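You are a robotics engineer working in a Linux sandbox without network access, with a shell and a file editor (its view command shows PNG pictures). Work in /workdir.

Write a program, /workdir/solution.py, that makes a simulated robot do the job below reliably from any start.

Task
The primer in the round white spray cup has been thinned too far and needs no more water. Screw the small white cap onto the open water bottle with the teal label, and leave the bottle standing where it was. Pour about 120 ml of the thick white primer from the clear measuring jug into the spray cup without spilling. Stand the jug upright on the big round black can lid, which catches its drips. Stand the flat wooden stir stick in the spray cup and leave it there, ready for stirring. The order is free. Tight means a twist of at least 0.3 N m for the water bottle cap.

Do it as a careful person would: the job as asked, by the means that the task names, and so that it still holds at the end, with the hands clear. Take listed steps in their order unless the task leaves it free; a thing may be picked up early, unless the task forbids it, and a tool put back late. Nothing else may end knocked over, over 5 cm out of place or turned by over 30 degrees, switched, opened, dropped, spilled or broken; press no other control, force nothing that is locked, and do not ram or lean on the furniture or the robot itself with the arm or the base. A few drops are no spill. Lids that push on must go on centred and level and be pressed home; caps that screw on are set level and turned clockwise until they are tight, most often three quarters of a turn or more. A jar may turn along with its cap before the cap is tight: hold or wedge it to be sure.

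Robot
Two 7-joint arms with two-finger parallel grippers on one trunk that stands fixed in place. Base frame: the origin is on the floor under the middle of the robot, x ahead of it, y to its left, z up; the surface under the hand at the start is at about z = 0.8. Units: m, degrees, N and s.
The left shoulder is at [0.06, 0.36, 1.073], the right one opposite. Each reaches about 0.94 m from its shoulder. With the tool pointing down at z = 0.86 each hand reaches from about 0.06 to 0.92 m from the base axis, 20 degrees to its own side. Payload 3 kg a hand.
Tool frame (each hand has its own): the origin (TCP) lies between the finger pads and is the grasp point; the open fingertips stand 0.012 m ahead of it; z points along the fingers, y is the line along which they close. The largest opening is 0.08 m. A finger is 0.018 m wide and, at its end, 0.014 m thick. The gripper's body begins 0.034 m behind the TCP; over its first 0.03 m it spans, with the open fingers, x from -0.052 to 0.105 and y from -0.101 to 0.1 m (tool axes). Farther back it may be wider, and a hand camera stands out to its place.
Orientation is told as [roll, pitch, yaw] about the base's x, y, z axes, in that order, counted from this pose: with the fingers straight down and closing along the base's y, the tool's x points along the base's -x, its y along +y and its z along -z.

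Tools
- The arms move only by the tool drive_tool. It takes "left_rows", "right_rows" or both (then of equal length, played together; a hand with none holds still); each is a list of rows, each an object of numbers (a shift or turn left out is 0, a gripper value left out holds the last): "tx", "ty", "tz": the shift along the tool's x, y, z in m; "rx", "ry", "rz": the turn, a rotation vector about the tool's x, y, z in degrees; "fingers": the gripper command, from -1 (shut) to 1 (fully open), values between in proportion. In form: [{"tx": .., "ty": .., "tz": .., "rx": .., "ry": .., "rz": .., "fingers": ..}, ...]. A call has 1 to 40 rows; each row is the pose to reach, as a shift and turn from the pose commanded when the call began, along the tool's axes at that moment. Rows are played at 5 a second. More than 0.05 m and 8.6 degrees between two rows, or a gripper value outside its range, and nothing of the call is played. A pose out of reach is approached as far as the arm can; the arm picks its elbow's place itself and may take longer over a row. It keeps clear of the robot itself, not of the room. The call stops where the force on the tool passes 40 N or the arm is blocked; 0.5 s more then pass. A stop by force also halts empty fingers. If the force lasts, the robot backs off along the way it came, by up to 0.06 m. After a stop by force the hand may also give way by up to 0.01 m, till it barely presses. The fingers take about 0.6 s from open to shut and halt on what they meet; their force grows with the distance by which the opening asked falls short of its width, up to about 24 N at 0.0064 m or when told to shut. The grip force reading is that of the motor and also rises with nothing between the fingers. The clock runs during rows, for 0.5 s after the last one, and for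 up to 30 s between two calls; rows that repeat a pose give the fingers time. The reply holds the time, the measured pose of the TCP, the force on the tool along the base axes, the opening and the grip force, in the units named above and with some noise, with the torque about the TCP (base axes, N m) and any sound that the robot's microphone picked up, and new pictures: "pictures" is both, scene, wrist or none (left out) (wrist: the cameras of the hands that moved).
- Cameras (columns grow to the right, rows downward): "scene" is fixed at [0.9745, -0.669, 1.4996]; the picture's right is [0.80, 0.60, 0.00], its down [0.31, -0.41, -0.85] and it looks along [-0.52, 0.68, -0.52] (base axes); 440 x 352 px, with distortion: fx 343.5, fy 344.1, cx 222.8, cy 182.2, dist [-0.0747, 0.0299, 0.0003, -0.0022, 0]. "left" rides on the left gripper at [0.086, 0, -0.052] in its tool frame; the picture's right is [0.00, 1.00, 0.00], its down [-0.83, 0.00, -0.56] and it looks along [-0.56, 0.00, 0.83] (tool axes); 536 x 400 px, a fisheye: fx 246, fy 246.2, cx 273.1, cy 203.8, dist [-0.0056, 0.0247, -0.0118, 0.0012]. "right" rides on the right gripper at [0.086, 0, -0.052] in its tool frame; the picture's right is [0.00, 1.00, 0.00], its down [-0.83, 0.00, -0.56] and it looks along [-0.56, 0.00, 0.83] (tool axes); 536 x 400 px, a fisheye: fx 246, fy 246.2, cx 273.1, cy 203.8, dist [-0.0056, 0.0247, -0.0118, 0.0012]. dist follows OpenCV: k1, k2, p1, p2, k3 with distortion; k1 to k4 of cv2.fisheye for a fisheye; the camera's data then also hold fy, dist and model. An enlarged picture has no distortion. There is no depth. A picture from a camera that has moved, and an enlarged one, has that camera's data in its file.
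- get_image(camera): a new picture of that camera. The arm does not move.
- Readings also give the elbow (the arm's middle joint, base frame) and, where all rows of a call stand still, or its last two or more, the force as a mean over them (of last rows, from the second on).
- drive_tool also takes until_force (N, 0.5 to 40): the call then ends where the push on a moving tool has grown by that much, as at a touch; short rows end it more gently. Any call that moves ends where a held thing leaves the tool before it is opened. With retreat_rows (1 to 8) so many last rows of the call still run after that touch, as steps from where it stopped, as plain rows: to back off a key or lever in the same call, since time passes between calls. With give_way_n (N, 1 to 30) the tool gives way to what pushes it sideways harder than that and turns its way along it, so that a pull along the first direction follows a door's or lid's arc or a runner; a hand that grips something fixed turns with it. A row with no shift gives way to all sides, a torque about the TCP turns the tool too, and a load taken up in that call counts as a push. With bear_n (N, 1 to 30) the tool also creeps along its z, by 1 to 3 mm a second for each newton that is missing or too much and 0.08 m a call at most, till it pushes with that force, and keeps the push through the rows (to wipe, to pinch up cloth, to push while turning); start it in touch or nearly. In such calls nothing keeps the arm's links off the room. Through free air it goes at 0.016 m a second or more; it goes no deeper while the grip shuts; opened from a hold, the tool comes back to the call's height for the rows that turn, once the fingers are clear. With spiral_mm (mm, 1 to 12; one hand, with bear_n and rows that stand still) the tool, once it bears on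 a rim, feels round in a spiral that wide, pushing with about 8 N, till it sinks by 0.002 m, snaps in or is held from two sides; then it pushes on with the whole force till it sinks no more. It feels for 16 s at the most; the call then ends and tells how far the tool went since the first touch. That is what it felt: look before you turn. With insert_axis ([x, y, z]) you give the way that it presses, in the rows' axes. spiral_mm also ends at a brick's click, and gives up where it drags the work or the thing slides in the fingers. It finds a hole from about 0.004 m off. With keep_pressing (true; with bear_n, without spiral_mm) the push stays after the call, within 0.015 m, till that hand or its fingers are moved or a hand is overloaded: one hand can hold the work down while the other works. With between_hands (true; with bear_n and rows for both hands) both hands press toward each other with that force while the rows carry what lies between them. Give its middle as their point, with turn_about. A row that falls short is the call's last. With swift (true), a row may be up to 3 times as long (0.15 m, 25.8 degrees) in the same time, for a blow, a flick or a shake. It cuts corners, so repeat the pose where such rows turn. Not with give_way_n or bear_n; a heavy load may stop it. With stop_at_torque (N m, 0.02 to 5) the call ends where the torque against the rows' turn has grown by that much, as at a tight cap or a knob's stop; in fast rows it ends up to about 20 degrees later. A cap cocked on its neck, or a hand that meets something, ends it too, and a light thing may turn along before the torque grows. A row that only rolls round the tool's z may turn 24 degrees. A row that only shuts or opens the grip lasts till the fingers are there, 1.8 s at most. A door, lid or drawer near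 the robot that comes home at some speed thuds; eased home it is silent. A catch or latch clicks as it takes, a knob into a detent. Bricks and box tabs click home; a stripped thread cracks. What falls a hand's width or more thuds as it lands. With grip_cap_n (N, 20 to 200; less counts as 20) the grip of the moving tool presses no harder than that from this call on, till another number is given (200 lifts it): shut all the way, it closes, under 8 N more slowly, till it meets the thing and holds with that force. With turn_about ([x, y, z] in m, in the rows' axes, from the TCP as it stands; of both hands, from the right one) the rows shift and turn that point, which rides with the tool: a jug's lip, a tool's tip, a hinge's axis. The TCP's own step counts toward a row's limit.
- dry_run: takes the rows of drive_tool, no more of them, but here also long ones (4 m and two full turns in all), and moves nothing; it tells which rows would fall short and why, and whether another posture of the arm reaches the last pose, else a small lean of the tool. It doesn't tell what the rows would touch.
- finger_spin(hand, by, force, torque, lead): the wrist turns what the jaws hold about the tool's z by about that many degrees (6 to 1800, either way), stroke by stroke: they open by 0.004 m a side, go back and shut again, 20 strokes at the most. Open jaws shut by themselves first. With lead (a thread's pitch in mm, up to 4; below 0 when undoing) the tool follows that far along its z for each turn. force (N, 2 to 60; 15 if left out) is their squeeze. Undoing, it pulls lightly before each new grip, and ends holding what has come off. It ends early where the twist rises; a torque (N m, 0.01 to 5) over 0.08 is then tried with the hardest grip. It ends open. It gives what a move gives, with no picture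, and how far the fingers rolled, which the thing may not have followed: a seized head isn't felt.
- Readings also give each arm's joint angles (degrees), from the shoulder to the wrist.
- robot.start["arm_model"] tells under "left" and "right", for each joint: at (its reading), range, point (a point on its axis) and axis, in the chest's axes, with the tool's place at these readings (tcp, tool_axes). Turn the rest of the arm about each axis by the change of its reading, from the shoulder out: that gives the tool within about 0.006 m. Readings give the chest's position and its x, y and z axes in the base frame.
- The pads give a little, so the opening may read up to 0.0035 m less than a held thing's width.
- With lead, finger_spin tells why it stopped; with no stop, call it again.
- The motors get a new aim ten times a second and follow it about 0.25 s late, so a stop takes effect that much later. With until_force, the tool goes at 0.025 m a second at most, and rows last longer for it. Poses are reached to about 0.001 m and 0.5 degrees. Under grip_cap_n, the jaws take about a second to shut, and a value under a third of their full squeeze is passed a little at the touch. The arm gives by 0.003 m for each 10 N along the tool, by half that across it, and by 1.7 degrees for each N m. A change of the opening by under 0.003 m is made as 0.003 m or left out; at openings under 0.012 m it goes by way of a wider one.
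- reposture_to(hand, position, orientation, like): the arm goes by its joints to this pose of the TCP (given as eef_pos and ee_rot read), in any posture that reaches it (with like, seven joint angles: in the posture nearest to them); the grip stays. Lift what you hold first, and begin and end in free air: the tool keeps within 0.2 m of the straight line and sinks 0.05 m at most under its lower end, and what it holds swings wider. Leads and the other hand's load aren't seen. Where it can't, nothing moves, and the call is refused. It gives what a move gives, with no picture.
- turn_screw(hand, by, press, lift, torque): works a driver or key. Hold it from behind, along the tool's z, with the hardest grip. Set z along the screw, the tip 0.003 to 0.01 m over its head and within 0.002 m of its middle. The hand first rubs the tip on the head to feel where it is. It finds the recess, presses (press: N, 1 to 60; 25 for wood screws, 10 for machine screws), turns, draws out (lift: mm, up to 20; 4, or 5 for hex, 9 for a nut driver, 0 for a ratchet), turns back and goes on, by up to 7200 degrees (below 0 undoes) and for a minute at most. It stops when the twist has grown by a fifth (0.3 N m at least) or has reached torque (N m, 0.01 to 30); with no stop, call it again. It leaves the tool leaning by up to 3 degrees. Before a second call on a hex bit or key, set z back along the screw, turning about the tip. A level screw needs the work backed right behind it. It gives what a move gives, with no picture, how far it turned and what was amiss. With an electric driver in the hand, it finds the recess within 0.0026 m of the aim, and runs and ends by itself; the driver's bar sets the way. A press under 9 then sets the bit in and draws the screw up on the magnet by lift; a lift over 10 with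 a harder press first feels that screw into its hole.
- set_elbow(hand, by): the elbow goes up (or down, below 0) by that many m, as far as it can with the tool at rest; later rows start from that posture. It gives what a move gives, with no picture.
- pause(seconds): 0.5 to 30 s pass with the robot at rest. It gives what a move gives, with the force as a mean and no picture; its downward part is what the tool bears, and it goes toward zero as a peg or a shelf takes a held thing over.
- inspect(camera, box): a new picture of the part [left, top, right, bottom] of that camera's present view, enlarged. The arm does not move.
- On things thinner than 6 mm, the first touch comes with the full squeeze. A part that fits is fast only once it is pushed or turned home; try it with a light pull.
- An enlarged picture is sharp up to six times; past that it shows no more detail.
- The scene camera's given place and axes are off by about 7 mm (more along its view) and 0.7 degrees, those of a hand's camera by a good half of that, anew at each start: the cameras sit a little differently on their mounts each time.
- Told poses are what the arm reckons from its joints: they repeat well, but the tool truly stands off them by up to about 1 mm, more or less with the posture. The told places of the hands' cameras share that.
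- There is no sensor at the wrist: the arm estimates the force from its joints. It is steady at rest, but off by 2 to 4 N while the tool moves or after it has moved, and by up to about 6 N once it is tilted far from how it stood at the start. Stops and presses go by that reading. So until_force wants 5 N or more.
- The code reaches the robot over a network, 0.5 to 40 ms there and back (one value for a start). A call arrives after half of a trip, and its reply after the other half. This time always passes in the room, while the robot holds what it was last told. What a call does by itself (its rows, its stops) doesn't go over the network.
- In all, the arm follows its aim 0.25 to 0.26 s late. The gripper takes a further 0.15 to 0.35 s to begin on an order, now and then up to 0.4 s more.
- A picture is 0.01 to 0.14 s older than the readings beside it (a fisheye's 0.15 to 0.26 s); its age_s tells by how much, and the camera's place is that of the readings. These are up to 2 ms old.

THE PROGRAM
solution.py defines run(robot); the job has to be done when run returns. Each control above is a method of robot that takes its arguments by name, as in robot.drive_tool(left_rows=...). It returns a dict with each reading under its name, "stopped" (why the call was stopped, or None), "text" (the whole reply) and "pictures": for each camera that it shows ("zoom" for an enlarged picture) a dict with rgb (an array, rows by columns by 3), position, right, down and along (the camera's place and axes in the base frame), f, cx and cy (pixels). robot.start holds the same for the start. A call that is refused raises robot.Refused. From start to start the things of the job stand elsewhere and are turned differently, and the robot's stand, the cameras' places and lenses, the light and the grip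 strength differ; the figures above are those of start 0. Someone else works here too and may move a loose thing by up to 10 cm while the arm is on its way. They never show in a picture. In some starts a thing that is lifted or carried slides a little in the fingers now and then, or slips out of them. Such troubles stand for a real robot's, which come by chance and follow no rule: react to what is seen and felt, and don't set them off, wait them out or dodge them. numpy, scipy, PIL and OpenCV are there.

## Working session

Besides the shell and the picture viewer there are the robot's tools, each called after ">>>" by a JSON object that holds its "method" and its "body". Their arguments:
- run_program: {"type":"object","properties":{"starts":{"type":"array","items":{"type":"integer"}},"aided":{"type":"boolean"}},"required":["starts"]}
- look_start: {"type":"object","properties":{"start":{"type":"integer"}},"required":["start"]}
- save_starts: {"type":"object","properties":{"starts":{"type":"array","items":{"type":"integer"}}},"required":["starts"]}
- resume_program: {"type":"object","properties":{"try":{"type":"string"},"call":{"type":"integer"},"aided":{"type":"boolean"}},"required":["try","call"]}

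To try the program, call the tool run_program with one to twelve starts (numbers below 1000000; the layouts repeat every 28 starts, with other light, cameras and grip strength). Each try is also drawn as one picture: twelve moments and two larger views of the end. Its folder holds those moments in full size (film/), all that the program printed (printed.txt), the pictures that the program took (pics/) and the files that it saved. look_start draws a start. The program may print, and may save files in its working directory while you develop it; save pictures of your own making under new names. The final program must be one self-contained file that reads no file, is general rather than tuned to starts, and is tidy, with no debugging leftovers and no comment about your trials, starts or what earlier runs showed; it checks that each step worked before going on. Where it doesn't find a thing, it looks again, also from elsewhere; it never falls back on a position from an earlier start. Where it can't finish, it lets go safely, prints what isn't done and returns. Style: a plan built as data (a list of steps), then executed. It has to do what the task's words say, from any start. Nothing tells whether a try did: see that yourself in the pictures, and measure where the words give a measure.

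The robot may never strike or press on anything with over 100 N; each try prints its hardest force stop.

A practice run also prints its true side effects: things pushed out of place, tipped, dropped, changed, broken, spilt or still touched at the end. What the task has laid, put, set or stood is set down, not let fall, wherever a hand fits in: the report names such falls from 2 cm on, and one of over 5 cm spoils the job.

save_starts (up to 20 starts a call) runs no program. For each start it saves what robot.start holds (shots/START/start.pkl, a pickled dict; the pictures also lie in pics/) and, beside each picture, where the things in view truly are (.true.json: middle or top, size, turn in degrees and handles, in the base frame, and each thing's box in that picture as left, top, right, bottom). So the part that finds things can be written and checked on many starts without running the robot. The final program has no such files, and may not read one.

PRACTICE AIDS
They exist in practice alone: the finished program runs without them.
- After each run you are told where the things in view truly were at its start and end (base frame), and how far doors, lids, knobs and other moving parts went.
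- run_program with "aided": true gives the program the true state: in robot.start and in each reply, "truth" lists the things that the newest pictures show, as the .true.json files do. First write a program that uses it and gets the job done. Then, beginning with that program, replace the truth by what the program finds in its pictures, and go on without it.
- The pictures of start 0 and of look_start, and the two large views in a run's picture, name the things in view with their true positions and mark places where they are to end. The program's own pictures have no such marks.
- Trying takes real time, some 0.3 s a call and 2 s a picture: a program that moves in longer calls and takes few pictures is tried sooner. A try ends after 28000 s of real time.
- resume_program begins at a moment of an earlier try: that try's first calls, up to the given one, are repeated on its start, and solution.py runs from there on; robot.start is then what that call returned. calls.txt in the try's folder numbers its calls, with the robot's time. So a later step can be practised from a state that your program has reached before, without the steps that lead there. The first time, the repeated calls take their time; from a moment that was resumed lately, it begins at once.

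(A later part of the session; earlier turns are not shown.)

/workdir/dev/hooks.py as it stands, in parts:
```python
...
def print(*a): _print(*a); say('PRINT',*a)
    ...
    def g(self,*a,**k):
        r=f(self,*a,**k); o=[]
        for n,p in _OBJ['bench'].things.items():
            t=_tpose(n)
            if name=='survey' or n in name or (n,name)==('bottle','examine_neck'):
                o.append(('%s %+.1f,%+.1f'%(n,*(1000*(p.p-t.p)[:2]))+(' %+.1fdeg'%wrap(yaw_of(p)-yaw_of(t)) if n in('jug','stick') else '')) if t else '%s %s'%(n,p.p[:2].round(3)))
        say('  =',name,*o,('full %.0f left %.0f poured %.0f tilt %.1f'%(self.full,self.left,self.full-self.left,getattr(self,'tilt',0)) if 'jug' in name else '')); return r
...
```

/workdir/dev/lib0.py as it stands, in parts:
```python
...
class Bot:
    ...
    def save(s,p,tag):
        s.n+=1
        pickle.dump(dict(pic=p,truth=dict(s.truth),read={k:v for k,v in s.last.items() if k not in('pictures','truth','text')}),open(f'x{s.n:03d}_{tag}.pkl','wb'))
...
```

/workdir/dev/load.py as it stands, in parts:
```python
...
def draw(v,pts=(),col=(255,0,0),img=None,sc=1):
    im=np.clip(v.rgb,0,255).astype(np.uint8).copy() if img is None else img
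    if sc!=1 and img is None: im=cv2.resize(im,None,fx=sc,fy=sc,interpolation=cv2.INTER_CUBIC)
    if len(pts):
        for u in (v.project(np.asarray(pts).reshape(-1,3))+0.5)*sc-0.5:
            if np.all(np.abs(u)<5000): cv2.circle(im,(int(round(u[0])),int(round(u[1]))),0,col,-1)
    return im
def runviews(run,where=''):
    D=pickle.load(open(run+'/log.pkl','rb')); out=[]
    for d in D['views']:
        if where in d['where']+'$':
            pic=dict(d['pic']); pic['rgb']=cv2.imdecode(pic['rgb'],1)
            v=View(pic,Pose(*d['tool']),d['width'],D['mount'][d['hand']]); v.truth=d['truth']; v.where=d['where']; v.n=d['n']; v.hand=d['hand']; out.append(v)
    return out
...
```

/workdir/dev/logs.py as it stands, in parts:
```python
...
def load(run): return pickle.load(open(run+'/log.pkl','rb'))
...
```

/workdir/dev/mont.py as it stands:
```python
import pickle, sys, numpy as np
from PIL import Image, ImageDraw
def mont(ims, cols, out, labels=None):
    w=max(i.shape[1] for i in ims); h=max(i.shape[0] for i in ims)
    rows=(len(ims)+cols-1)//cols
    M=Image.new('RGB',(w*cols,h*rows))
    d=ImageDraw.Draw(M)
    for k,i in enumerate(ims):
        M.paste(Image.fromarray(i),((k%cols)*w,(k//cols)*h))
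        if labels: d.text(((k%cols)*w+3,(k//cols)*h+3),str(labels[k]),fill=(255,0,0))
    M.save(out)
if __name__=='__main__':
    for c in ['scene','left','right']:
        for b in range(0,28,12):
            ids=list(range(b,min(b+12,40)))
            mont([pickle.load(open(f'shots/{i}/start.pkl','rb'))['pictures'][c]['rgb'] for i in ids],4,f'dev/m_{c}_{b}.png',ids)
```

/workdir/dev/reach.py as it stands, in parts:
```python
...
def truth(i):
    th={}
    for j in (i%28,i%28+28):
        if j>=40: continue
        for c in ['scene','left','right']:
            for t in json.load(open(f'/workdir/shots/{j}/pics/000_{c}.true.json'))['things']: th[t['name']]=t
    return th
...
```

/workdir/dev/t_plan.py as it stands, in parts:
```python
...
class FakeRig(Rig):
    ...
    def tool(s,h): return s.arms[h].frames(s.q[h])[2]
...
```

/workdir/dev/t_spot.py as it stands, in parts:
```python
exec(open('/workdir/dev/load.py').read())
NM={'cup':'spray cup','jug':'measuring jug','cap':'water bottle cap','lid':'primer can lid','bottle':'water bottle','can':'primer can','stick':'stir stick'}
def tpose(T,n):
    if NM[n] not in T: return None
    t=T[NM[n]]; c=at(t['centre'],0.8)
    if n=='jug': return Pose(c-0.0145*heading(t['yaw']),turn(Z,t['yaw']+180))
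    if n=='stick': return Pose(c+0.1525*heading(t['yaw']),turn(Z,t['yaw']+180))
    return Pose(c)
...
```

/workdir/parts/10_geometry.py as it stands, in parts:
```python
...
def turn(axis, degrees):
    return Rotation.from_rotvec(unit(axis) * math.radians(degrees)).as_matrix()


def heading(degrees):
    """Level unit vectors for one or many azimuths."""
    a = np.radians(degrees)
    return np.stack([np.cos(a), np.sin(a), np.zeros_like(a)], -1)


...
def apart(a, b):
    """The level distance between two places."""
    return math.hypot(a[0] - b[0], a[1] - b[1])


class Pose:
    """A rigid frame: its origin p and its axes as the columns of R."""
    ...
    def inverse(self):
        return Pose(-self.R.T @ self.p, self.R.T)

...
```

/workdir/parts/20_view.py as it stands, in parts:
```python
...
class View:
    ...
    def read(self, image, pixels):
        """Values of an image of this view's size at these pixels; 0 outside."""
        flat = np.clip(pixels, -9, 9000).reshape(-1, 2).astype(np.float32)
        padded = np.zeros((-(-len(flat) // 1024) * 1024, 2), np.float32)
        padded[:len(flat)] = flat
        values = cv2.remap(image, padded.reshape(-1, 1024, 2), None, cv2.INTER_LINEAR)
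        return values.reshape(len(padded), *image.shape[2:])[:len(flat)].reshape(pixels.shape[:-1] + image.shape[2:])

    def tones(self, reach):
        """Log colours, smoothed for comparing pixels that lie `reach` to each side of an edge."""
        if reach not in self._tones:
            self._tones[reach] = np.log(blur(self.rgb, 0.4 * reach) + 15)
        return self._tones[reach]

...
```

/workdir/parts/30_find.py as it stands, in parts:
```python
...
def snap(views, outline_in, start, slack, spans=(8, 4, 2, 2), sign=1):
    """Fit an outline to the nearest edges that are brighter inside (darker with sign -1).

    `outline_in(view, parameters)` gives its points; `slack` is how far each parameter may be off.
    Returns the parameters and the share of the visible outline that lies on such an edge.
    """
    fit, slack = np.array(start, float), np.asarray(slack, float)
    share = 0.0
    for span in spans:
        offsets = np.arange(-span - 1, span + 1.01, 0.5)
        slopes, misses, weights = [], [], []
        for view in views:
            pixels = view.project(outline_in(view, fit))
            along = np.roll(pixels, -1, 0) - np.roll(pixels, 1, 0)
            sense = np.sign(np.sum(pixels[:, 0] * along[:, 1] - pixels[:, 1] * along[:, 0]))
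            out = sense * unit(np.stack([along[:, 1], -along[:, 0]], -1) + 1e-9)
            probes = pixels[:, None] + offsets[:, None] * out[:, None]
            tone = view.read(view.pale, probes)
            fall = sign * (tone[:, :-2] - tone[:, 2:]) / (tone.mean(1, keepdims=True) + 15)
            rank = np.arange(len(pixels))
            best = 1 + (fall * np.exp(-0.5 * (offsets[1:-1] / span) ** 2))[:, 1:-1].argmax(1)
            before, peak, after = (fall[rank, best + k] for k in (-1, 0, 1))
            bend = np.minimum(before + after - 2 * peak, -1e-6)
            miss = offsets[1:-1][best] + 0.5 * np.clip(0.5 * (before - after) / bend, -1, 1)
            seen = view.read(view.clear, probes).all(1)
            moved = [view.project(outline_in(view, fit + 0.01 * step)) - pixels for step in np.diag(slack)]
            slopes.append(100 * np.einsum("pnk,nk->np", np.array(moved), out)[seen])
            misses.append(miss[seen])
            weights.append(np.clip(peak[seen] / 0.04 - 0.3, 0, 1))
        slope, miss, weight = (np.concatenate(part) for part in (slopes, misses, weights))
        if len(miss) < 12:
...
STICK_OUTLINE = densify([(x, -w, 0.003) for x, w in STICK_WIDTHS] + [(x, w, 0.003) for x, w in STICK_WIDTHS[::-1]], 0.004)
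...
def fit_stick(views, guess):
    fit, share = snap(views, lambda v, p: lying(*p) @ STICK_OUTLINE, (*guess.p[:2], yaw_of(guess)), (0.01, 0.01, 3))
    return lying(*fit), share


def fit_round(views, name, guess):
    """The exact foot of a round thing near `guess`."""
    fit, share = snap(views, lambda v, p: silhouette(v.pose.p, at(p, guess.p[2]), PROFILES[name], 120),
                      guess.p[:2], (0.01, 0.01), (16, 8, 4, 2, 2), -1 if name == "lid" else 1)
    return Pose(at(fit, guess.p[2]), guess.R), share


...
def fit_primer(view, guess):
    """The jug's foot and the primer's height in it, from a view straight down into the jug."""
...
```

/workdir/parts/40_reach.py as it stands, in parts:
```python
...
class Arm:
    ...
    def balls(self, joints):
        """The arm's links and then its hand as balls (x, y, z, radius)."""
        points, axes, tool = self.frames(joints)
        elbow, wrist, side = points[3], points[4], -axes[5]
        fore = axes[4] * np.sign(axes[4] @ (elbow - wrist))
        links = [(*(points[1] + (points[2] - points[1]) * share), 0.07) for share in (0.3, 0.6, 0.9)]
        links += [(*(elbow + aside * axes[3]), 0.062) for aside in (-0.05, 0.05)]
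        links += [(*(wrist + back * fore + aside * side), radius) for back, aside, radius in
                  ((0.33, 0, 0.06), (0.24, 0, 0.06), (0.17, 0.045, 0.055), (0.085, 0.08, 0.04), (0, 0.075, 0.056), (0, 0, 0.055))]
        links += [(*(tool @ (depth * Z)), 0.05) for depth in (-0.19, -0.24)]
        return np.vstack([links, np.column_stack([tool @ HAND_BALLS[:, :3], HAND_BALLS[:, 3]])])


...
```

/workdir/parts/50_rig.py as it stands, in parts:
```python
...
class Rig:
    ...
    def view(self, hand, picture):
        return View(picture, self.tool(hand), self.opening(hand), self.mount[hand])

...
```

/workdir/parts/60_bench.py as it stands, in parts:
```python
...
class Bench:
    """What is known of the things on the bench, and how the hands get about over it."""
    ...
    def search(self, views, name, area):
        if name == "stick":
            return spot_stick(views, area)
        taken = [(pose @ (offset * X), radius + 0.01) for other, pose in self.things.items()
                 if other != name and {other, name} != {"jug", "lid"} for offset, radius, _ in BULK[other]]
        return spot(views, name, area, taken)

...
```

View /workdir/dev/v.png

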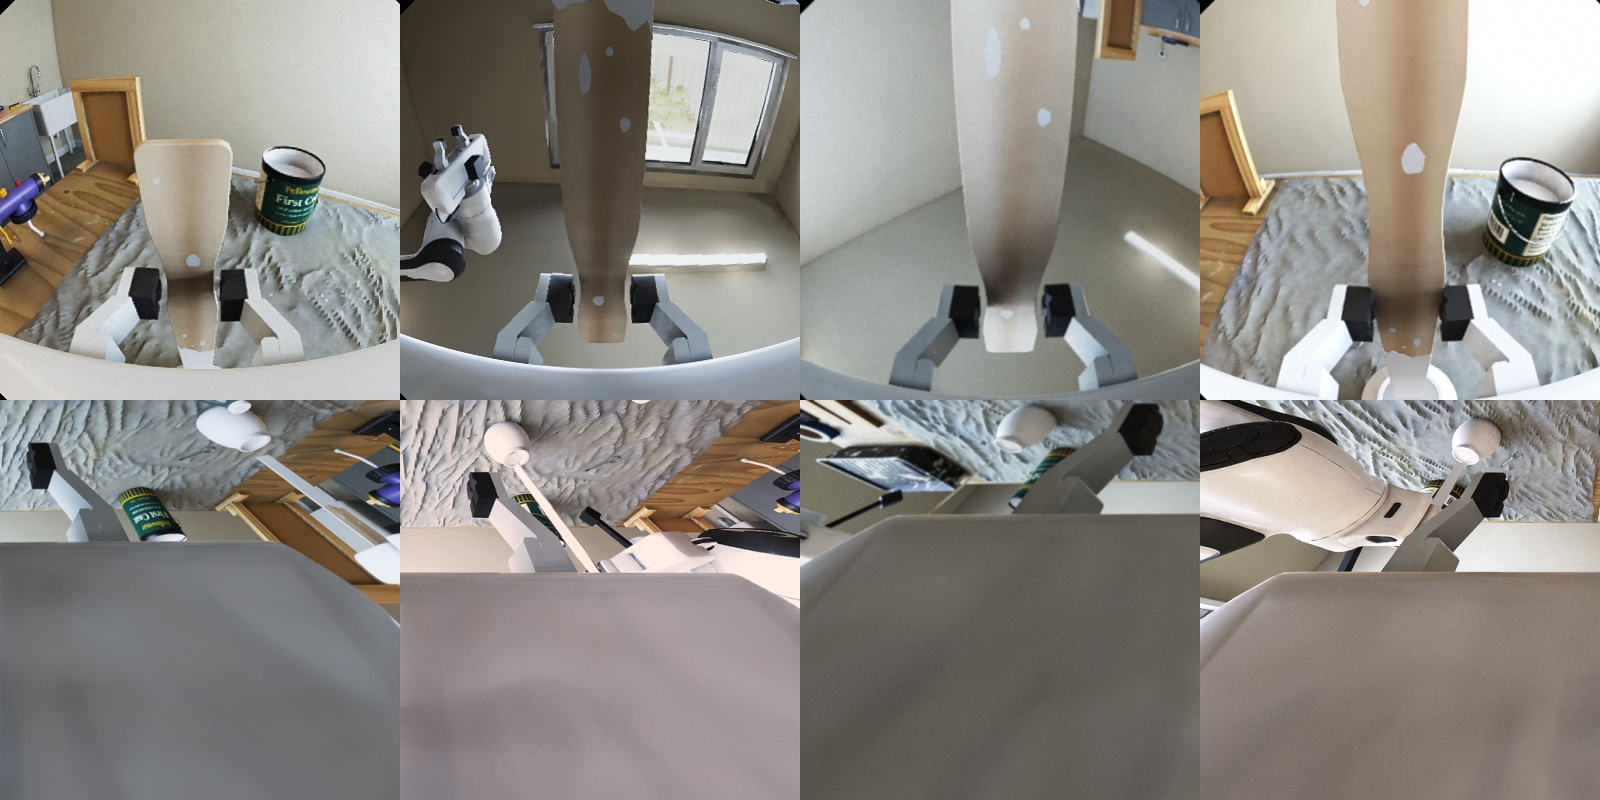

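```bash
cd /workdir && python - <<'EOF'
p='dev/load.py'; s=open(p).read()
s=s.replace("v.hand=d['hand']; out.append(v)","v.hand=d['hand']; v.things={k:Pose(*x) for k,x in d.get('things',{}).items()}; v.held=d.get('held'); out.append(v)")
open(p,'w').write(s)
EOF
cat > dev/t_conf.py <<'EOF'
exec(open('/workdir/dev/t_spot.py').read().split("if __name__")[0])
W={'take_jug/confirm':'jug','tip_jug/confirm':'cup','stand_jug/confirm':'lid','grasp_cap/confirm':'cap','hold_bottle/confirm':'bottle','take_stick/confirm':'stick','stand_stick/confirm':'cup'}
b=Bench.__new__(Bench)
runs=sorted(glob.glob('runs/012_*'))
for w,name in W.items():
    o=[]
    for run in runs:
        V=runviews(run,w)[:2]; r=[]
        for v in V:
            b.things=v.things; k=v.things[name]; c=k@(0.1525*X) if name=='stick' else k.p
            try:
                p,s=b.search([v],name,[(x-0.12,x+0.12) for x in c[:2]])
                r.append('%.2f/%d'%(s,1000*apart(p.p,tpose(v.truth,name).p)))
            except Exception as e: r.append('err')
        o.append(','.join(r))
    print(w,' '.join(o),flush=True)
EOF
python dev/t_conf.py
```

```text
take_jug/confirm 0.46/11,0.81/7 0.55/6,0.53/5 0.78/1,0.61/2 0.70/4,0.69/2 0.78/2,0.77/5 0.69/2,0.72/1 0.80/1,0.87/2 0.67/3,0.84/0 0.28/13,0.67/8 0.64/0,0.85/6 0.70/1,0.85/0 0.59/4,0.64/3
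tip_jug/confirm 0.34/145,0.71/4 0.40/83,0.62/4 0.49/1,0.40/35 0.54/2,0.40/155 0.32/10,0.77/8 0.64/2,0.51/20 0.24/16,0.66/6 0.62/1,0.65/7 0.51/2,0.70/7 0.54/2,0.74/8 0.43/86,0.73/8 0.73/2,0.40/42
stand_jug/confirm 0.39/4,0.66/1 0.38/2,0.70/7 0.35/2,0.52/1 0.19/119,0.42/2 0.38/4,0.68/3 0.41/0,0.52/1 0.37/2,0.56/7 0.25/6,0.61/7 0.22/8,0.57/7 0.37/2,0.73/7 0.38/0,0.72/9 0.40/1,0.49/4
grasp_cap/confirm 0.49/8,0.57/92 0.85/0,0.61/12 0.90/0,0.57/11 0.86/1,0.34/17 0.83/0,0.41/45 0.40/6,0.37/119 0.87/1,0.40/15 0.92/0,0.51/8 0.60/2,0.54/13 0.91/0,0.55/11 0.92/0,0.54/15 0.89/2,0.56/104
hold_bottle/confirm 0.24/81,0.55/2 0.20/81,0.65/7 0.31/74,0.55/3 0.34/8,0.56/1 0.28/11,0.60/5 0.24/8,0.57/21 0.39/3,0.51/4 0.37/0,0.53/26 0.46/2,0.52/19 0.23/143,0.64/2  0.29/31,0.56/3
take_stick/confirm 0.83/1,0.90/5 0.80/1,0.91/3  0.88/2,0.37/130 0.41/41,0.51/74 0.61/2,0.56/220 0.15/170,0.89/1 0.56/7,0.57/34 0.78/1,0.79/3 0.75/0,0.91/3 0.38/96,0.91/5 0.46/26,0.77/1
stand_stick/confirm 0.23/37,0.70/9 0.44/144,0.69/5  0.00/168,0.42/151 0.45/115,0.53/7 0.00/169,0.56/6 0.51/20,0.70/6 0.00/169,0.76/7 0.55/143,0.70/7 0.48/7,0.75/5 0.22/112,0.71/7 0.64/139,0.42/41
```

```bash
cd /workdir && python - <<'EOF'
p='parts/30_find.py'; s=open(p).read()
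s=s.replace('''that are brighter inside (darker with sign -1).''','''that are brighter inside (darker with sign -1, either with 0).''')
s=s.replace('''            fall = sign * (tone[:, :-2] - tone[:, 2:]) / (tone.mean(1, keepdims=True) + 15)
''','''            fall = sign * (tone[:, :-2] - tone[:, 2:]) / (tone.mean(1, keepdims=True) + 15)
            if not sign:
                tone = view.read(view.tones(2), probes)
                fall = np.linalg.norm(tone[:, :-2] - tone[:, 2:], axis=-1) / 1.7
''')
s=s.replace('''def fit_round(views''','''def fit_held_stick(view, guess):
    """The held stick in the tool's frame, near `guess`; it pivots easily about the line between the fingers."""
    def placed(p):
        pivot = 0.011 * Z
        return Pose(pivot + p[:3], turn(Y, p[3]) @ turn(Z, p[4])) @ Pose(-pivot) @ guess

    tries = [snap([view], lambda v, p: v.tool @ placed(p) @ STICK_OUTLINE, (0, 0, 0, pitch, 0),
                  (0.004, 0.001, 0.001, 3, 1), (8, 4, 3, 2), 0) for pitch in (0, -3, 3, -7, 7, -12, 12)]
    fit, share = max(tries, key=lambda t: t[1])
    return placed(fit), share


def fit_round(views''')
open(p,'w').write(s)
p='parts/40_reach.py'; s=open(p).read()
s=s.replace("points[3], points[4], -axes[5]","points[3], points[4], axes[5]")
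s=s.replace("(0, 0.075, 0.056), (0, 0, 0.055))]","(0, 0.095, 0.052),\n                   (0, 0.05, 0.052), (0, 0, 0.055))]")
open(p,'w').write(s)
EOF
cat > dev/t_b.py <<'EOF'
exec(open('/workdir/dev/t_spot.py').read().split("if __name__")[0])
ims=[]
for run in sorted(glob.glob('runs/012_*')):
    A=runviews(run,'take_stick$'); B=[v for v in runviews(run,'stand_stick/confirm') if v.hand in v.held]
    if not B: continue
    a,b=A[-1],B[-1]; g=a.tool.inverse()@tpose(a.truth,'stick'); o=[]
    for v in (a,b):
        f,q=fit_held_stick(v,g); c=f@np.array([0.1525,0,0.002]); t=v.tool.inverse()@np.array(v.truth['stir stick']['centre'])
        o.append('fit %s true %s pitch %.1f q%.2f'%(np.round(c*1000,1),np.round(t*1000),np.degrees(np.arcsin(f.R[2,0])),q))
        if v is b: o.append('tilt %.1f true %s'%(np.degrees(np.arccos((v.tool@f).R[2,2])),v.truth['stir stick']['tilt'])); ims.append(draw(v,v.tool@f@STICK_OUTLINE,sc=2)[:,336:736])
    print(run[-2:],*o)
Image.fromarray(np.hstack(ims[:4])).save('dev/v.png')
EOF
python dev/t_b.py
```

```text
12 fit [-89.8   0.1  12.3] true [-88.  -1.  12.] pitch -0.7 q0.98 fit [-88.7   1.6  18.1] true [-88.   1.  20.] pitch -4.6 q0.92 tilt 89.4 true 90
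13 fit [-91.1   1.   10.4] true [-92.   0.  10.] pitch -0.8 q0.78 fit [-93.3   2.2   5.2] true [-92.   1.  11.] pitch 2.8 q0.69 tilt 82.2 true 85
16 fit [89.8  0.1  9.7] true [91.  0. 12.] pitch -0.0 q0.96 fit [89.   0.  10.3] true [90. -0. 11.] pitch 0.0 q0.91 tilt 95.4 true 95
17 fit [-41.    1.7   9.1] true [-43.  -0.  11.] pitch 0.5 q0.97 fit [-40.4   1.4  10.3] true [-43.   1.  11.] pitch 0.1 q0.68 tilt 84.8 true 85
18 fit [90.1  1.8 11.2] true [90. -0. 12.] pitch -0.0 q0.88 fit [92.5  1.8 17. ] true [90.  0. 16.] pitch -3.4 q0.88 tilt 98.4 true 98
19 fit [-91.    2.1  10.8] true [-90.  -0.  12.] pitch 0.0 q0.55 fit [-91.2   1.1  11.6] true [-91.  -1.  12.] pitch -0.0 q0.91 tilt 84.9 true 85
20 fit [90.6  0.7 11.2] true [91.  0. 11.] pitch -0.1 q0.96 fit [92.2  0.6 12.2] true [90. -1. 12.] pitch -0.5 q0.89 tilt 95.5 true 95
22 fit [-89.4  -0.4  11.6] true [-89.  -0.  10.] pitch -0.8 q0.86 fit [-90.    1.3  17. ] true [-90.   0.  17.] pitch -4.5 q0.93 tilt 89.3 true 88
23 fit [-89.4   0.9  11.8] true [-89.   1.  11.] pitch -1.1 q0.83 fit [-89.9   1.    9.9] true [-89.  -1.  12.] pitch -0.3 q0.79 tilt 85.1 true 85
24 fit [-91.    0.5   9.5] true [-90.   0.  11.] pitch 0.8 q0.90 fit [-90.7   1.3  12.7] true [-90.  -0.  11.] pitch -0.9 q0.80 tilt 85.7 true 85
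25 fit [-89.9   0.6   8.6] true [-91.  -0.  11.] pitch 0.4 q0.98 fit [-90.8  -0.1  11.1] true [-90.   1.  11.] pitch -0.2 q0.93 tilt 85.1 true 85
```

```bash
cd /workdir && cat > dev/t_b.py <<'EOF'
exec(open('/workdir/dev/t_spot.py').read().split("if __name__")[0])
ims=[]
for s in (13,17,22):
    run=f'runs/012_start{s}'
    A=runviews(run,'take_stick$'); B=[v for v in runviews(run,'stand_stick/confirm') if v.hand in v.held]
    a,b=A[-1],B[-1]; g=a.tool.inverse()@tpose(a.truth,'stick')
    f,q=fit_held_stick(b,g); ims.append(draw(b,b.tool@f@STICK_OUTLINE,sc=2)[:,336:736])
    if s==13: ims.append(draw(b,b.tool@g@STICK_OUTLINE,sc=2)[:,336:736])
Image.fromarray(np.hstack(ims[:4])).save('dev/v.png')
EOF
python dev/t_b.py
```

```text
(no output)
```

View /workdir/dev/v.png

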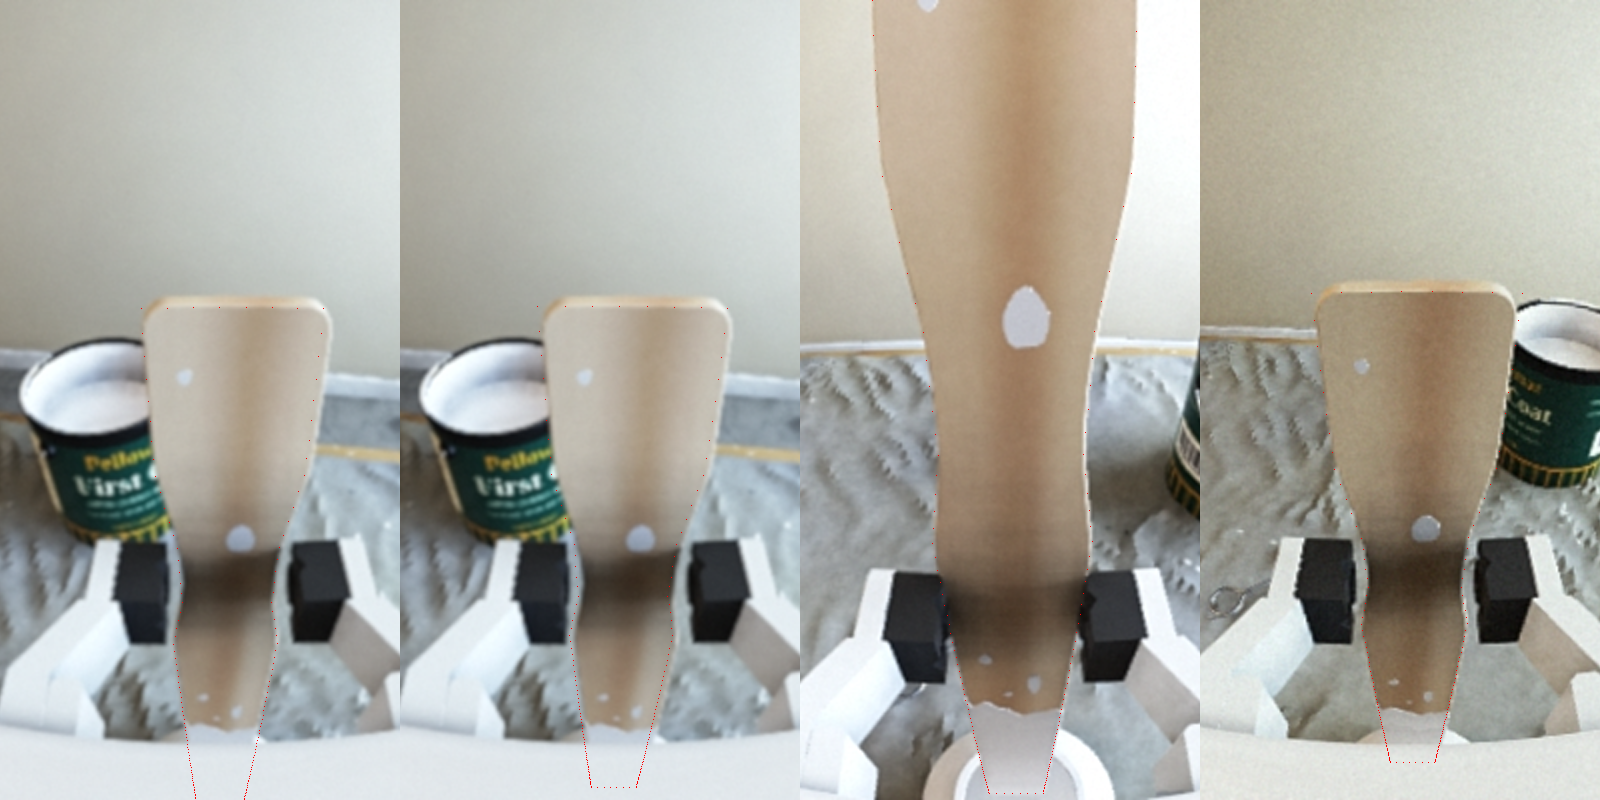

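```bash
cd /workdir && cat > dev/t_conf.py <<'EOF'
exec(open('/workdir/dev/t_spot.py').read().split("if __name__")[0])
runs=sorted(glob.glob('runs/012_*')); rng=np.random.default_rng(0)
def jug(v,k):
    f,h,q=fit_primer(v,k); return q,apart(f,k.p)
def cap(v,k):
    f,q=fit_round([v],'cap',k); return q,apart(f.p,k.p)
def stick(v,k):
    f,q=fit_stick([v],k); return q,apart(f.p,k.p)
def lid(v,k):
    f,q=fit_round([v],'lid',k); return q,apart(f.p,k.p)
def cup(v,k):
    f,q=fit_round([v],'cup',k); return q,apart(f.p,k.p)
for w,name,f,k_ in (('take_jug/confirm','jug',jug,0),('grasp_cap$','cap',cap,0),('take_stick/confirm','stick',stick,0),('stand_jug/confirm','lid',lid,0),('tip_jug$','cup',cup,0)):
    o=[];neg=[]
    for run in runs:
        V=runviews(run,w)
        if not V: continue
        v=V[k_]; k=v.things[name]
        o.append('%.2f/%.0f'%(f(v,k)[0],1000*f(v,k)[1]))
        for _ in range(8):
            q,d=f(v,k+rng.uniform(0.025,0.1)*heading(rng.uniform(0,360)))
            if d<0.01: neg.append(q)
    print(w,' '.join(o),'| neg',np.sort(neg)[-4:].round(2),flush=True)
EOF
python dev/t_conf.py
```

```text
take_jug/confirm 0.82/0 0.88/1 0.76/2 0.83/1 0.74/0 0.66/2 0.71/1 0.72/1 0.94/1 0.83/0 0.83/1 0.82/2 | neg [0.25 0.27 0.3  0.43]
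grasp_cap$ 0.86/1 0.49/1 0.65/1 0.55/1 0.69/1 0.57/1 0.68/1 0.64/1 0.91/1 0.53/1 0.72/0 0.93/2 | neg [0.11 0.14 0.19 1.  ]
take_stick/confirm 0.86/1 0.94/1 0.92/1 0.79/2 0.95/3 0.14/3 0.97/1 0.90/1 0.65/1 0.93/2 0.95/0 | neg [0.41 0.47 0.54 0.63]
stand_jug/confirm 0.53/0 0.46/2 0.24/6 0.30/6 0.58/3 0.51/1 0.55/1 0.56/4 0.48/2 0.51/1 0.47/3 0.52/0 | neg [0.19 0.22 0.22 0.24]
tip_jug$ 0.62/6 0.74/8 0.64/10 0.64/13 0.75/6 0.70/15 0.73/10 0.78/9 0.65/3 0.78/10 0.88/7 0.65/14 | neg [0.2  0.23 0.24 0.27]
```

```bash
cd /workdir && ls -la . parts dev && wc -l parts/*.py && cat dev/build.sh && cat parts/10_geometry.py parts/20_view.py
```

```text
.:
total 112
drwxr-xr-x  9 agent agent  4096 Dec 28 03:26 .
drwxr-xr-x 22 root  root   4096 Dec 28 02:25 ..
drwxr-xr-x  2 agent agent  4096 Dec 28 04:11 __pycache__
drwxr-xr-x  2 agent agent  4096 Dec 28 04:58 dev
drwxr-xr-x  2 agent agent  4096 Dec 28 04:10 parts
drwxr-xr-x  2 agent agent  4096 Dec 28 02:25 pics
drwxr-xr-x 39 agent agent  4096 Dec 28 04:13 runs
drwxr-xr-x 42 agent agent  4096 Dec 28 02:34 shots
-rw-r--r--  1 agent agent 73442 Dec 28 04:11 solution.py
drwxr-xr-x  3 agent agent  4096 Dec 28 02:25 start0

dev:
total 33460
drwxr-xr-x 2 agent agent    4096 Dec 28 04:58 .
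drwxr-xr-x 9 agent agent    4096 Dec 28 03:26 ..
-rwxr-xr-x 1 agent agent     136 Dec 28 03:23 build.sh
-rw-r--r-- 1 agent agent    1167 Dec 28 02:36 e1.py
-rw-r--r-- 1 agent agent    1886 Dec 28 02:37 e2.py
-rw-r--r-- 1 agent agent    1072 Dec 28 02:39 e3.py
-rw-r--r-- 1 agent agent    1648 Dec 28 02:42 e4.py
-rw-r--r-- 1 agent agent    2858 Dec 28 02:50 e5.py
-rw-r--r-- 1 agent agent    2682 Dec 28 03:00 e6.py
-rw-r--r-- 1 agent agent    1931 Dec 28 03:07 e7.py
-rw-r--r-- 1 agent agent    4740 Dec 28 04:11 hooks.py
-rw-r--r-- 1 agent agent    3970 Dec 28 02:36 lib0.py
-rw-r--r-- 1 agent agent    1968 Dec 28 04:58 load.py
-rw-r--r-- 1 agent agent     511 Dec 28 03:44 logs.py
-rw-r--r-- 1 agent agent 3998527 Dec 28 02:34 m_left_0.png
-rw-r--r-- 1 agent agent 4012496 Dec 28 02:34 m_left_12.png
-rw-r--r-- 1 agent agent 3974469 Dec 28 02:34 m_left_24.png
-rw-r--r-- 1 agent agent 3944397 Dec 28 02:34 m_right_0.png
-rw-r--r-- 1 agent agent 3852985 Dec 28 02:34 m_right_12.png
-rw-r--r-- 1 agent agent 3857894 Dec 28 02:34 m_right_24.png
-rw-r--r-- 1 agent agent 2964224 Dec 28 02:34 m_scene_0.png
-rw-r--r-- 1 agent agent 3041005 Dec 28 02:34 m_scene_12.png
-rw-r--r-- 1 agent agent 2941055 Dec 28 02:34 m_scene_24.png
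-rwxr-xr-x 1 agent agent      65 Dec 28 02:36 mk.sh
-rw-r--r-- 1 agent agent     731 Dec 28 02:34 mont.py
-rw-r--r-- 1 agent agent     554 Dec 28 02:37 mp.py
-rw-r--r-- 1 agent agent    1442 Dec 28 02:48 reach.py
-rw-r--r-- 1 agent agent     564 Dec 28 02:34 summ.py
-rw-r--r-- 1 agent agent    1159 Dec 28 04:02 t_a.py
-rw-r--r-- 1 agent agent     509 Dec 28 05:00 t_b.py
-rw-r--r-- 1 agent agent     627 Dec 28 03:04 t_cal.py
-rw-r--r-- 1 agent agent    1044 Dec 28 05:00 t_conf.py
-rw-r--r-- 1 agent agent     958 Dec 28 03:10 t_hand.py
-rw-r--r-- 1 agent agent    2099 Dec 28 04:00 t_ik.py
-rw-r--r-- 1 agent agent    1373 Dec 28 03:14 t_jug.py
-rw-r--r-- 1 agent agent    2968 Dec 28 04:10 t_plan.py
-rw-r--r-- 1 agent agent    1552 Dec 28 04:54 t_pour.py
-rw-r--r-- 1 agent agent    1579 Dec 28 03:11 t_prof.py
-rw-r--r-- 1 agent agent     366 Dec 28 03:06 t_show.py
-rw-r--r-- 1 agent agent    1482 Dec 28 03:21 t_spot.py
-rw-r--r-- 1 agent agent     478 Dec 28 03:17 t_stick0.py
-rw-r--r-- 1 agent agent  902968 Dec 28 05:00 v.png
-rw-r--r-- 1 agent agent  607288 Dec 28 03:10 v2.png
-rw-r--r-- 1 agent agent    2535 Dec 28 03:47 x1.py
-rw-r--r-- 1 agent agent     229 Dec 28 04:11 x2.py

parts:
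total 92
drwxr-xr-x 2 agent agent  4096 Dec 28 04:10 .
drwxr-xr-x 9 agent agent  4096 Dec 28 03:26 ..
-rw-r--r-- 1 agent agent  2803 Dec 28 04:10 10_geometry.py
-rw-r--r-- 1 agent agent  6333 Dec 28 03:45 20_view.py
-rw-r--r-- 1 agent agent 16034 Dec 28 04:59 30_find.py
-rw-r--r-- 1 agent agent  8086 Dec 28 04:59 40_reach.py
-rw-r--r-- 1 agent agent   965 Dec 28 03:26 45_liquid.py
-rw-r--r-- 1 agent agent  4215 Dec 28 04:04 50_rig.py
-rw-r--r-- 1 agent agent 10811 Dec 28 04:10 60_bench.py
-rw-r--r-- 1 agent agent  7131 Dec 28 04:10 70_primer.py
-rw-r--r-- 1 agent agent  7432 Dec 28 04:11 75_cap.py
-rw-r--r-- 1 agent agent  3691 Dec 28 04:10 80_stick.py
-rw-r--r-- 1 agent agent  1747 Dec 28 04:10 90_run.py
   96 parts/10_geometry.py
  126 parts/20_view.py
  329 parts/30_find.py
  169 parts/40_reach.py
   26 parts/45_liquid.py
   87 parts/50_rig.py
  208 parts/60_bench.py
  141 parts/70_primer.py
  135 parts/75_cap.py
   77 parts/80_stick.py
   48 parts/90_run.py
 1442 total
#!/bin/bash
# build.sh [extra files...] -> solution.py
cd /workdir; cat parts/*.py "$@" > solution.py; python -m py_compile solution.py
import contextlib
import itertools
import math
from collections import namedtuple

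import cv2
import numpy as np
from scipy import ndimage, optimize
from scipy.spatial.transform import Rotation

# ----------------------------------------------------------------------------- geometry

X, Y, Z = np.eye(3)
DOWN = np.diag([-1.0, 1.0, -1.0])       # the tool's axes with the fingers straight down
BENCH = 0.80


class Trouble(Exception):
    """A step did not work out; the message says what was seen or felt."""


def expect(condition, otherwise):
    if not condition:
        raise Trouble(otherwise)


def unit(v):
    v = np.asarray(v, float)
    return v / np.linalg.norm(v, axis=-1, keepdims=True)


def turn(axis, degrees):
    return Rotation.from_rotvec(unit(axis) * math.radians(degrees)).as_matrix()


def heading(degrees):
    """Level unit vectors for one or many azimuths."""
    a = np.radians(degrees)
    return np.stack([np.cos(a), np.sin(a), np.zeros_like(a)], -1)


def azimuth(v):
    return math.degrees(math.atan2(v[1], v[0]))


def wrap(degrees):
    return (degrees + 180.0) % 360.0 - 180.0


def at(place, z):
    return np.array([place[0], place[1], z], float)


def apart(a, b):
    """The level distance between two places."""
    return math.hypot(a[0] - b[0], a[1] - b[1])


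class Pose:
    """A rigid frame: its origin p and its axes as the columns of R."""

    def __init__(self, p=(0, 0, 0), R=np.eye(3)):
        self.p, self.R = np.asarray(p, float), np.asarray(R, float)

    def __matmul__(self, other):
        if isinstance(other, Pose):
            return Pose(self.p + self.R @ other.p, self.R @ other.R)
        return np.asarray(other, float) @ self.R.T + self.p

    def __add__(self, shift):
        return Pose(self.p + shift, self.R)

    def inverse(self):
        return Pose(-self.R.T @ self.p, self.R.T)

    def nudged(self, step):
        """This frame after a shift (m) and a turn (rad) along its own axes."""
        return self @ Pose(step[:3], Rotation.from_rotvec(step[3:]).as_matrix())

    def turn_to(self, other):
        """The rotation vector (degrees, own axes) that leads to the other frame."""
        return Rotation.from_matrix(self.R.T @ other.R).as_rotvec(degrees=True)

    def gap(self, other):
        """Distance (m) and angle (degrees) to the other frame."""
        return np.linalg.norm(other.p - self.p), np.linalg.norm(self.turn_to(other))

    def toward(self, other, share):
        part = Rotation.from_rotvec(self.turn_to(other) * share, degrees=True).as_matrix()
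        return Pose(self.p + (other.p - self.p) * share, self.R @ part)


def tool_axes(yaw, lean=0.0):
    """Fingers down, leaning `lean` degrees toward the azimuth `yaw`, with the camera behind them."""
    return turn(Z, yaw) @ turn(Y, -lean) @ DOWN


# ----------------------------------------------------------------------------- pictures

class View:
    """A picture with its camera; `mount` corrects the told place of a hand's camera."""

    def __init__(self, picture, tool=None, opening=0.08, mount=np.zeros(6)):
        self.rgb = np.asarray(picture["rgb"], np.float32)
        axes = np.column_stack([picture[k] for k in ("right", "down", "along")])
        self.told = Pose(picture["position"], Rotation.from_matrix(axes).as_matrix())
        self.pose = self.told.nudged(mount)
        self.focal = np.array([picture["f"], picture.get("fy", picture["f"])])
        self.centre = np.array([picture["cx"], picture["cy"]]) - 0.5      # counted from the first pixel's middle
        self.model, self.dist = picture.get("model"), picture.get("dist")
        self.tool, self.opening = tool, opening
        self.clear = self._clear_pixels()
        self.pale = blur(self.rgb[..., 1:].mean(-1), 0.8)      # green and blue set white off from wood best
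        self._tones = {}

    def project(self, points):
        x, y, z = np.moveaxis((np.asarray(points, float) - self.pose.p) @ self.pose.R, -1, 0)
        k = self.dist
        if self.model == "fisheye":
            r = np.hypot(x, y) + 1e-12
            t = np.minimum(np.arctan2(r, z), 1.5)
            gain = t * np.polyval([k[3], k[2], k[1], k[0], 1], t * t) / r
            a, b = x * gain, y * gain
        else:
            z = np.maximum(z, 1e-4)
            a, b = x / z, y / z
            if self.model == "radial":
                r2 = np.minimum(a * a + b * b, 1.5)
                gain = np.polyval([k[4], k[1], k[0], 1], r2)
                a, b = (a * gain + 2 * k[2] * a * b + k[3] * (r2 + 2 * a * a),
                        b * gain + 2 * k[3] * a * b + k[2] * (r2 + 2 * b * b))
        return np.stack([a, b], -1) * self.focal + self.centre

    def _clear_pixels(self):
        """1 where neither the hand's own parts nor the rim of the lens are in the way."""
        height, width = self.rgb.shape[:2]
        clear = np.zeros((height, width), np.uint8)
        clear[2:-2, 2:-2] = 1
        if self.model == "fisheye":
            v, u = np.mgrid[:height, :width]
            clear[np.hypot(u - self.centre[0], v - self.centre[1]) > 0.485 * width] = 0
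        if self.tool is None:
            return clear
        half = self.opening / 2
        boxes = [((-0.03, 0.022), (y, y + 0.02), (-0.06, -0.033)) for y in np.arange(-0.1, 0.09, 0.02)]
        for side in (-1, 1):
            boxes.append(((-0.011, 0.011), (side * (half - 0.002), side * (half + 0.016)), (-0.014, 0.014)))
            boxes.append(((-0.013, 0.013), (side * (half + 0.002), side * (half + 0.028)), (-0.034, -0.008)))
        for box in boxes:
            corners = self.project(self.tool @ np.array(list(itertools.product(*box))))
            cv2.fillConvexPoly(clear, cv2.convexHull(np.clip(corners, -9000, 9000).astype(np.int32)), 0)
        return clear

    def read(self, image, pixels):
        """Values of an image of this view's size at these pixels; 0 outside."""
        flat = np.clip(pixels, -9, 9000).reshape(-1, 2).astype(np.float32)
        padded = np.zeros((-(-len(flat) // 1024) * 1024, 2), np.float32)
        padded[:len(flat)] = flat
        values = cv2.remap(image, padded.reshape(-1, 1024, 2), None, cv2.INTER_LINEAR)
        return values.reshape(len(padded), *image.shape[2:])[:len(flat)].reshape(pixels.shape[:-1] + image.shape[2:])

    def tones(self, reach):
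        """Log colours, smoothed for comparing pixels that lie `reach` to each side of an edge."""
        if reach not in self._tones:
            self._tones[reach] = np.log(blur(self.rgb, 0.4 * reach) + 15)
        return self._tones[reach]

    def sample(self, points):
        """The colours at these points of the room, and whether the view shows them."""
        pixels = self.project(points)
        return self.read(self.rgb, pixels), self.read(self.clear, pixels) > 0


def grid(x_range, y_range, step, z=BENCH):
    x, y = np.meshgrid(np.arange(*x_range, step), np.arange(*y_range, step), indexing="ij")
    return np.stack([x, y, np.full_like(x, z)], -1)


def blur(image, sigma):
    return cv2.GaussianBlur(np.asarray(image, np.float32), (0, 0), sigma)


def woodiness(rgb):
    return (rgb[..., 0] - rgb[..., 2]) / (rgb[..., 0] + 10)


def calibrate(views):
    """The correction of one camera's mount that makes the bench's grain agree in all its views."""
    step = 0.002
    points = grid((0.2, 0.9), (-0.75, 0.75), step)
    mount = np.zeros(6)
    prior = np.diag(1 / np.array([0.005] * 3 + [0.01] * 3) ** 2)
    for sigma in (3.0, 3.0, 2.0, 2.0, 1.2, 1.2, 1.0, 1.0):
        layers = []
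        for view in views:
            view.pose = view.told.nudged(mount)
            rgb, seen = view.sample(points)
            ray = points - view.pose.p
            wood = seen & (woodiness(cv2.blur(rgb, (3, 3))) > 0.15) & (unit(ray)[..., 2] < -0.55)
            grey = np.log(rgb[..., 1] + rgb[..., 2] + 20)
            fine, broad = (blur(grey * wood, s) / (blur(wood, s) + 1e-6) for s in (sigma, 3 * sigma + 1))
            grain = fine - broad
            grain /= np.sqrt(blur(grain * grain * wood, 10) / (blur(wood, 10) + 1e-6)) + 0.005
            gx, gy = np.gradient(grain, step)
            pull = np.stack([gx, gy, -(gx * ray[..., 0] + gy * ray[..., 1]) / ray[..., 2]], -1)
            slope = -np.concatenate([pull @ view.pose.R, np.cross(ray, pull) @ view.pose.R], -1)
            layers.append((grain, slope, blur(wood, 2 + sigma) > 0.97))
        normal, push, agreement = prior.copy(), -prior @ mount, []
        for (grain_a, slope_a, ok_a), (grain_b, slope_b, ok_b) in itertools.combinations(layers, 2):
            both = ok_a & ok_b
            error, slope = (grain_a - grain_b)[both], (slope_a - slope_b)[both]
            local = blur((grain_a - grain_b) ** 2 * both, 6)[both]
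            weight = 0.05 / (0.1 + local + error ** 2)
            normal += (slope.T * weight) @ slope
            push -= slope.T @ (weight * error)
            agreement.append(error)
        mount = mount + np.linalg.solve(normal, push)
    for view in views:
        view.pose = view.told.nudged(mount)
    errors = np.abs(np.concatenate(agreement))
    return mount, len(errors) > 3000 and np.median(errors) < 0.5
```

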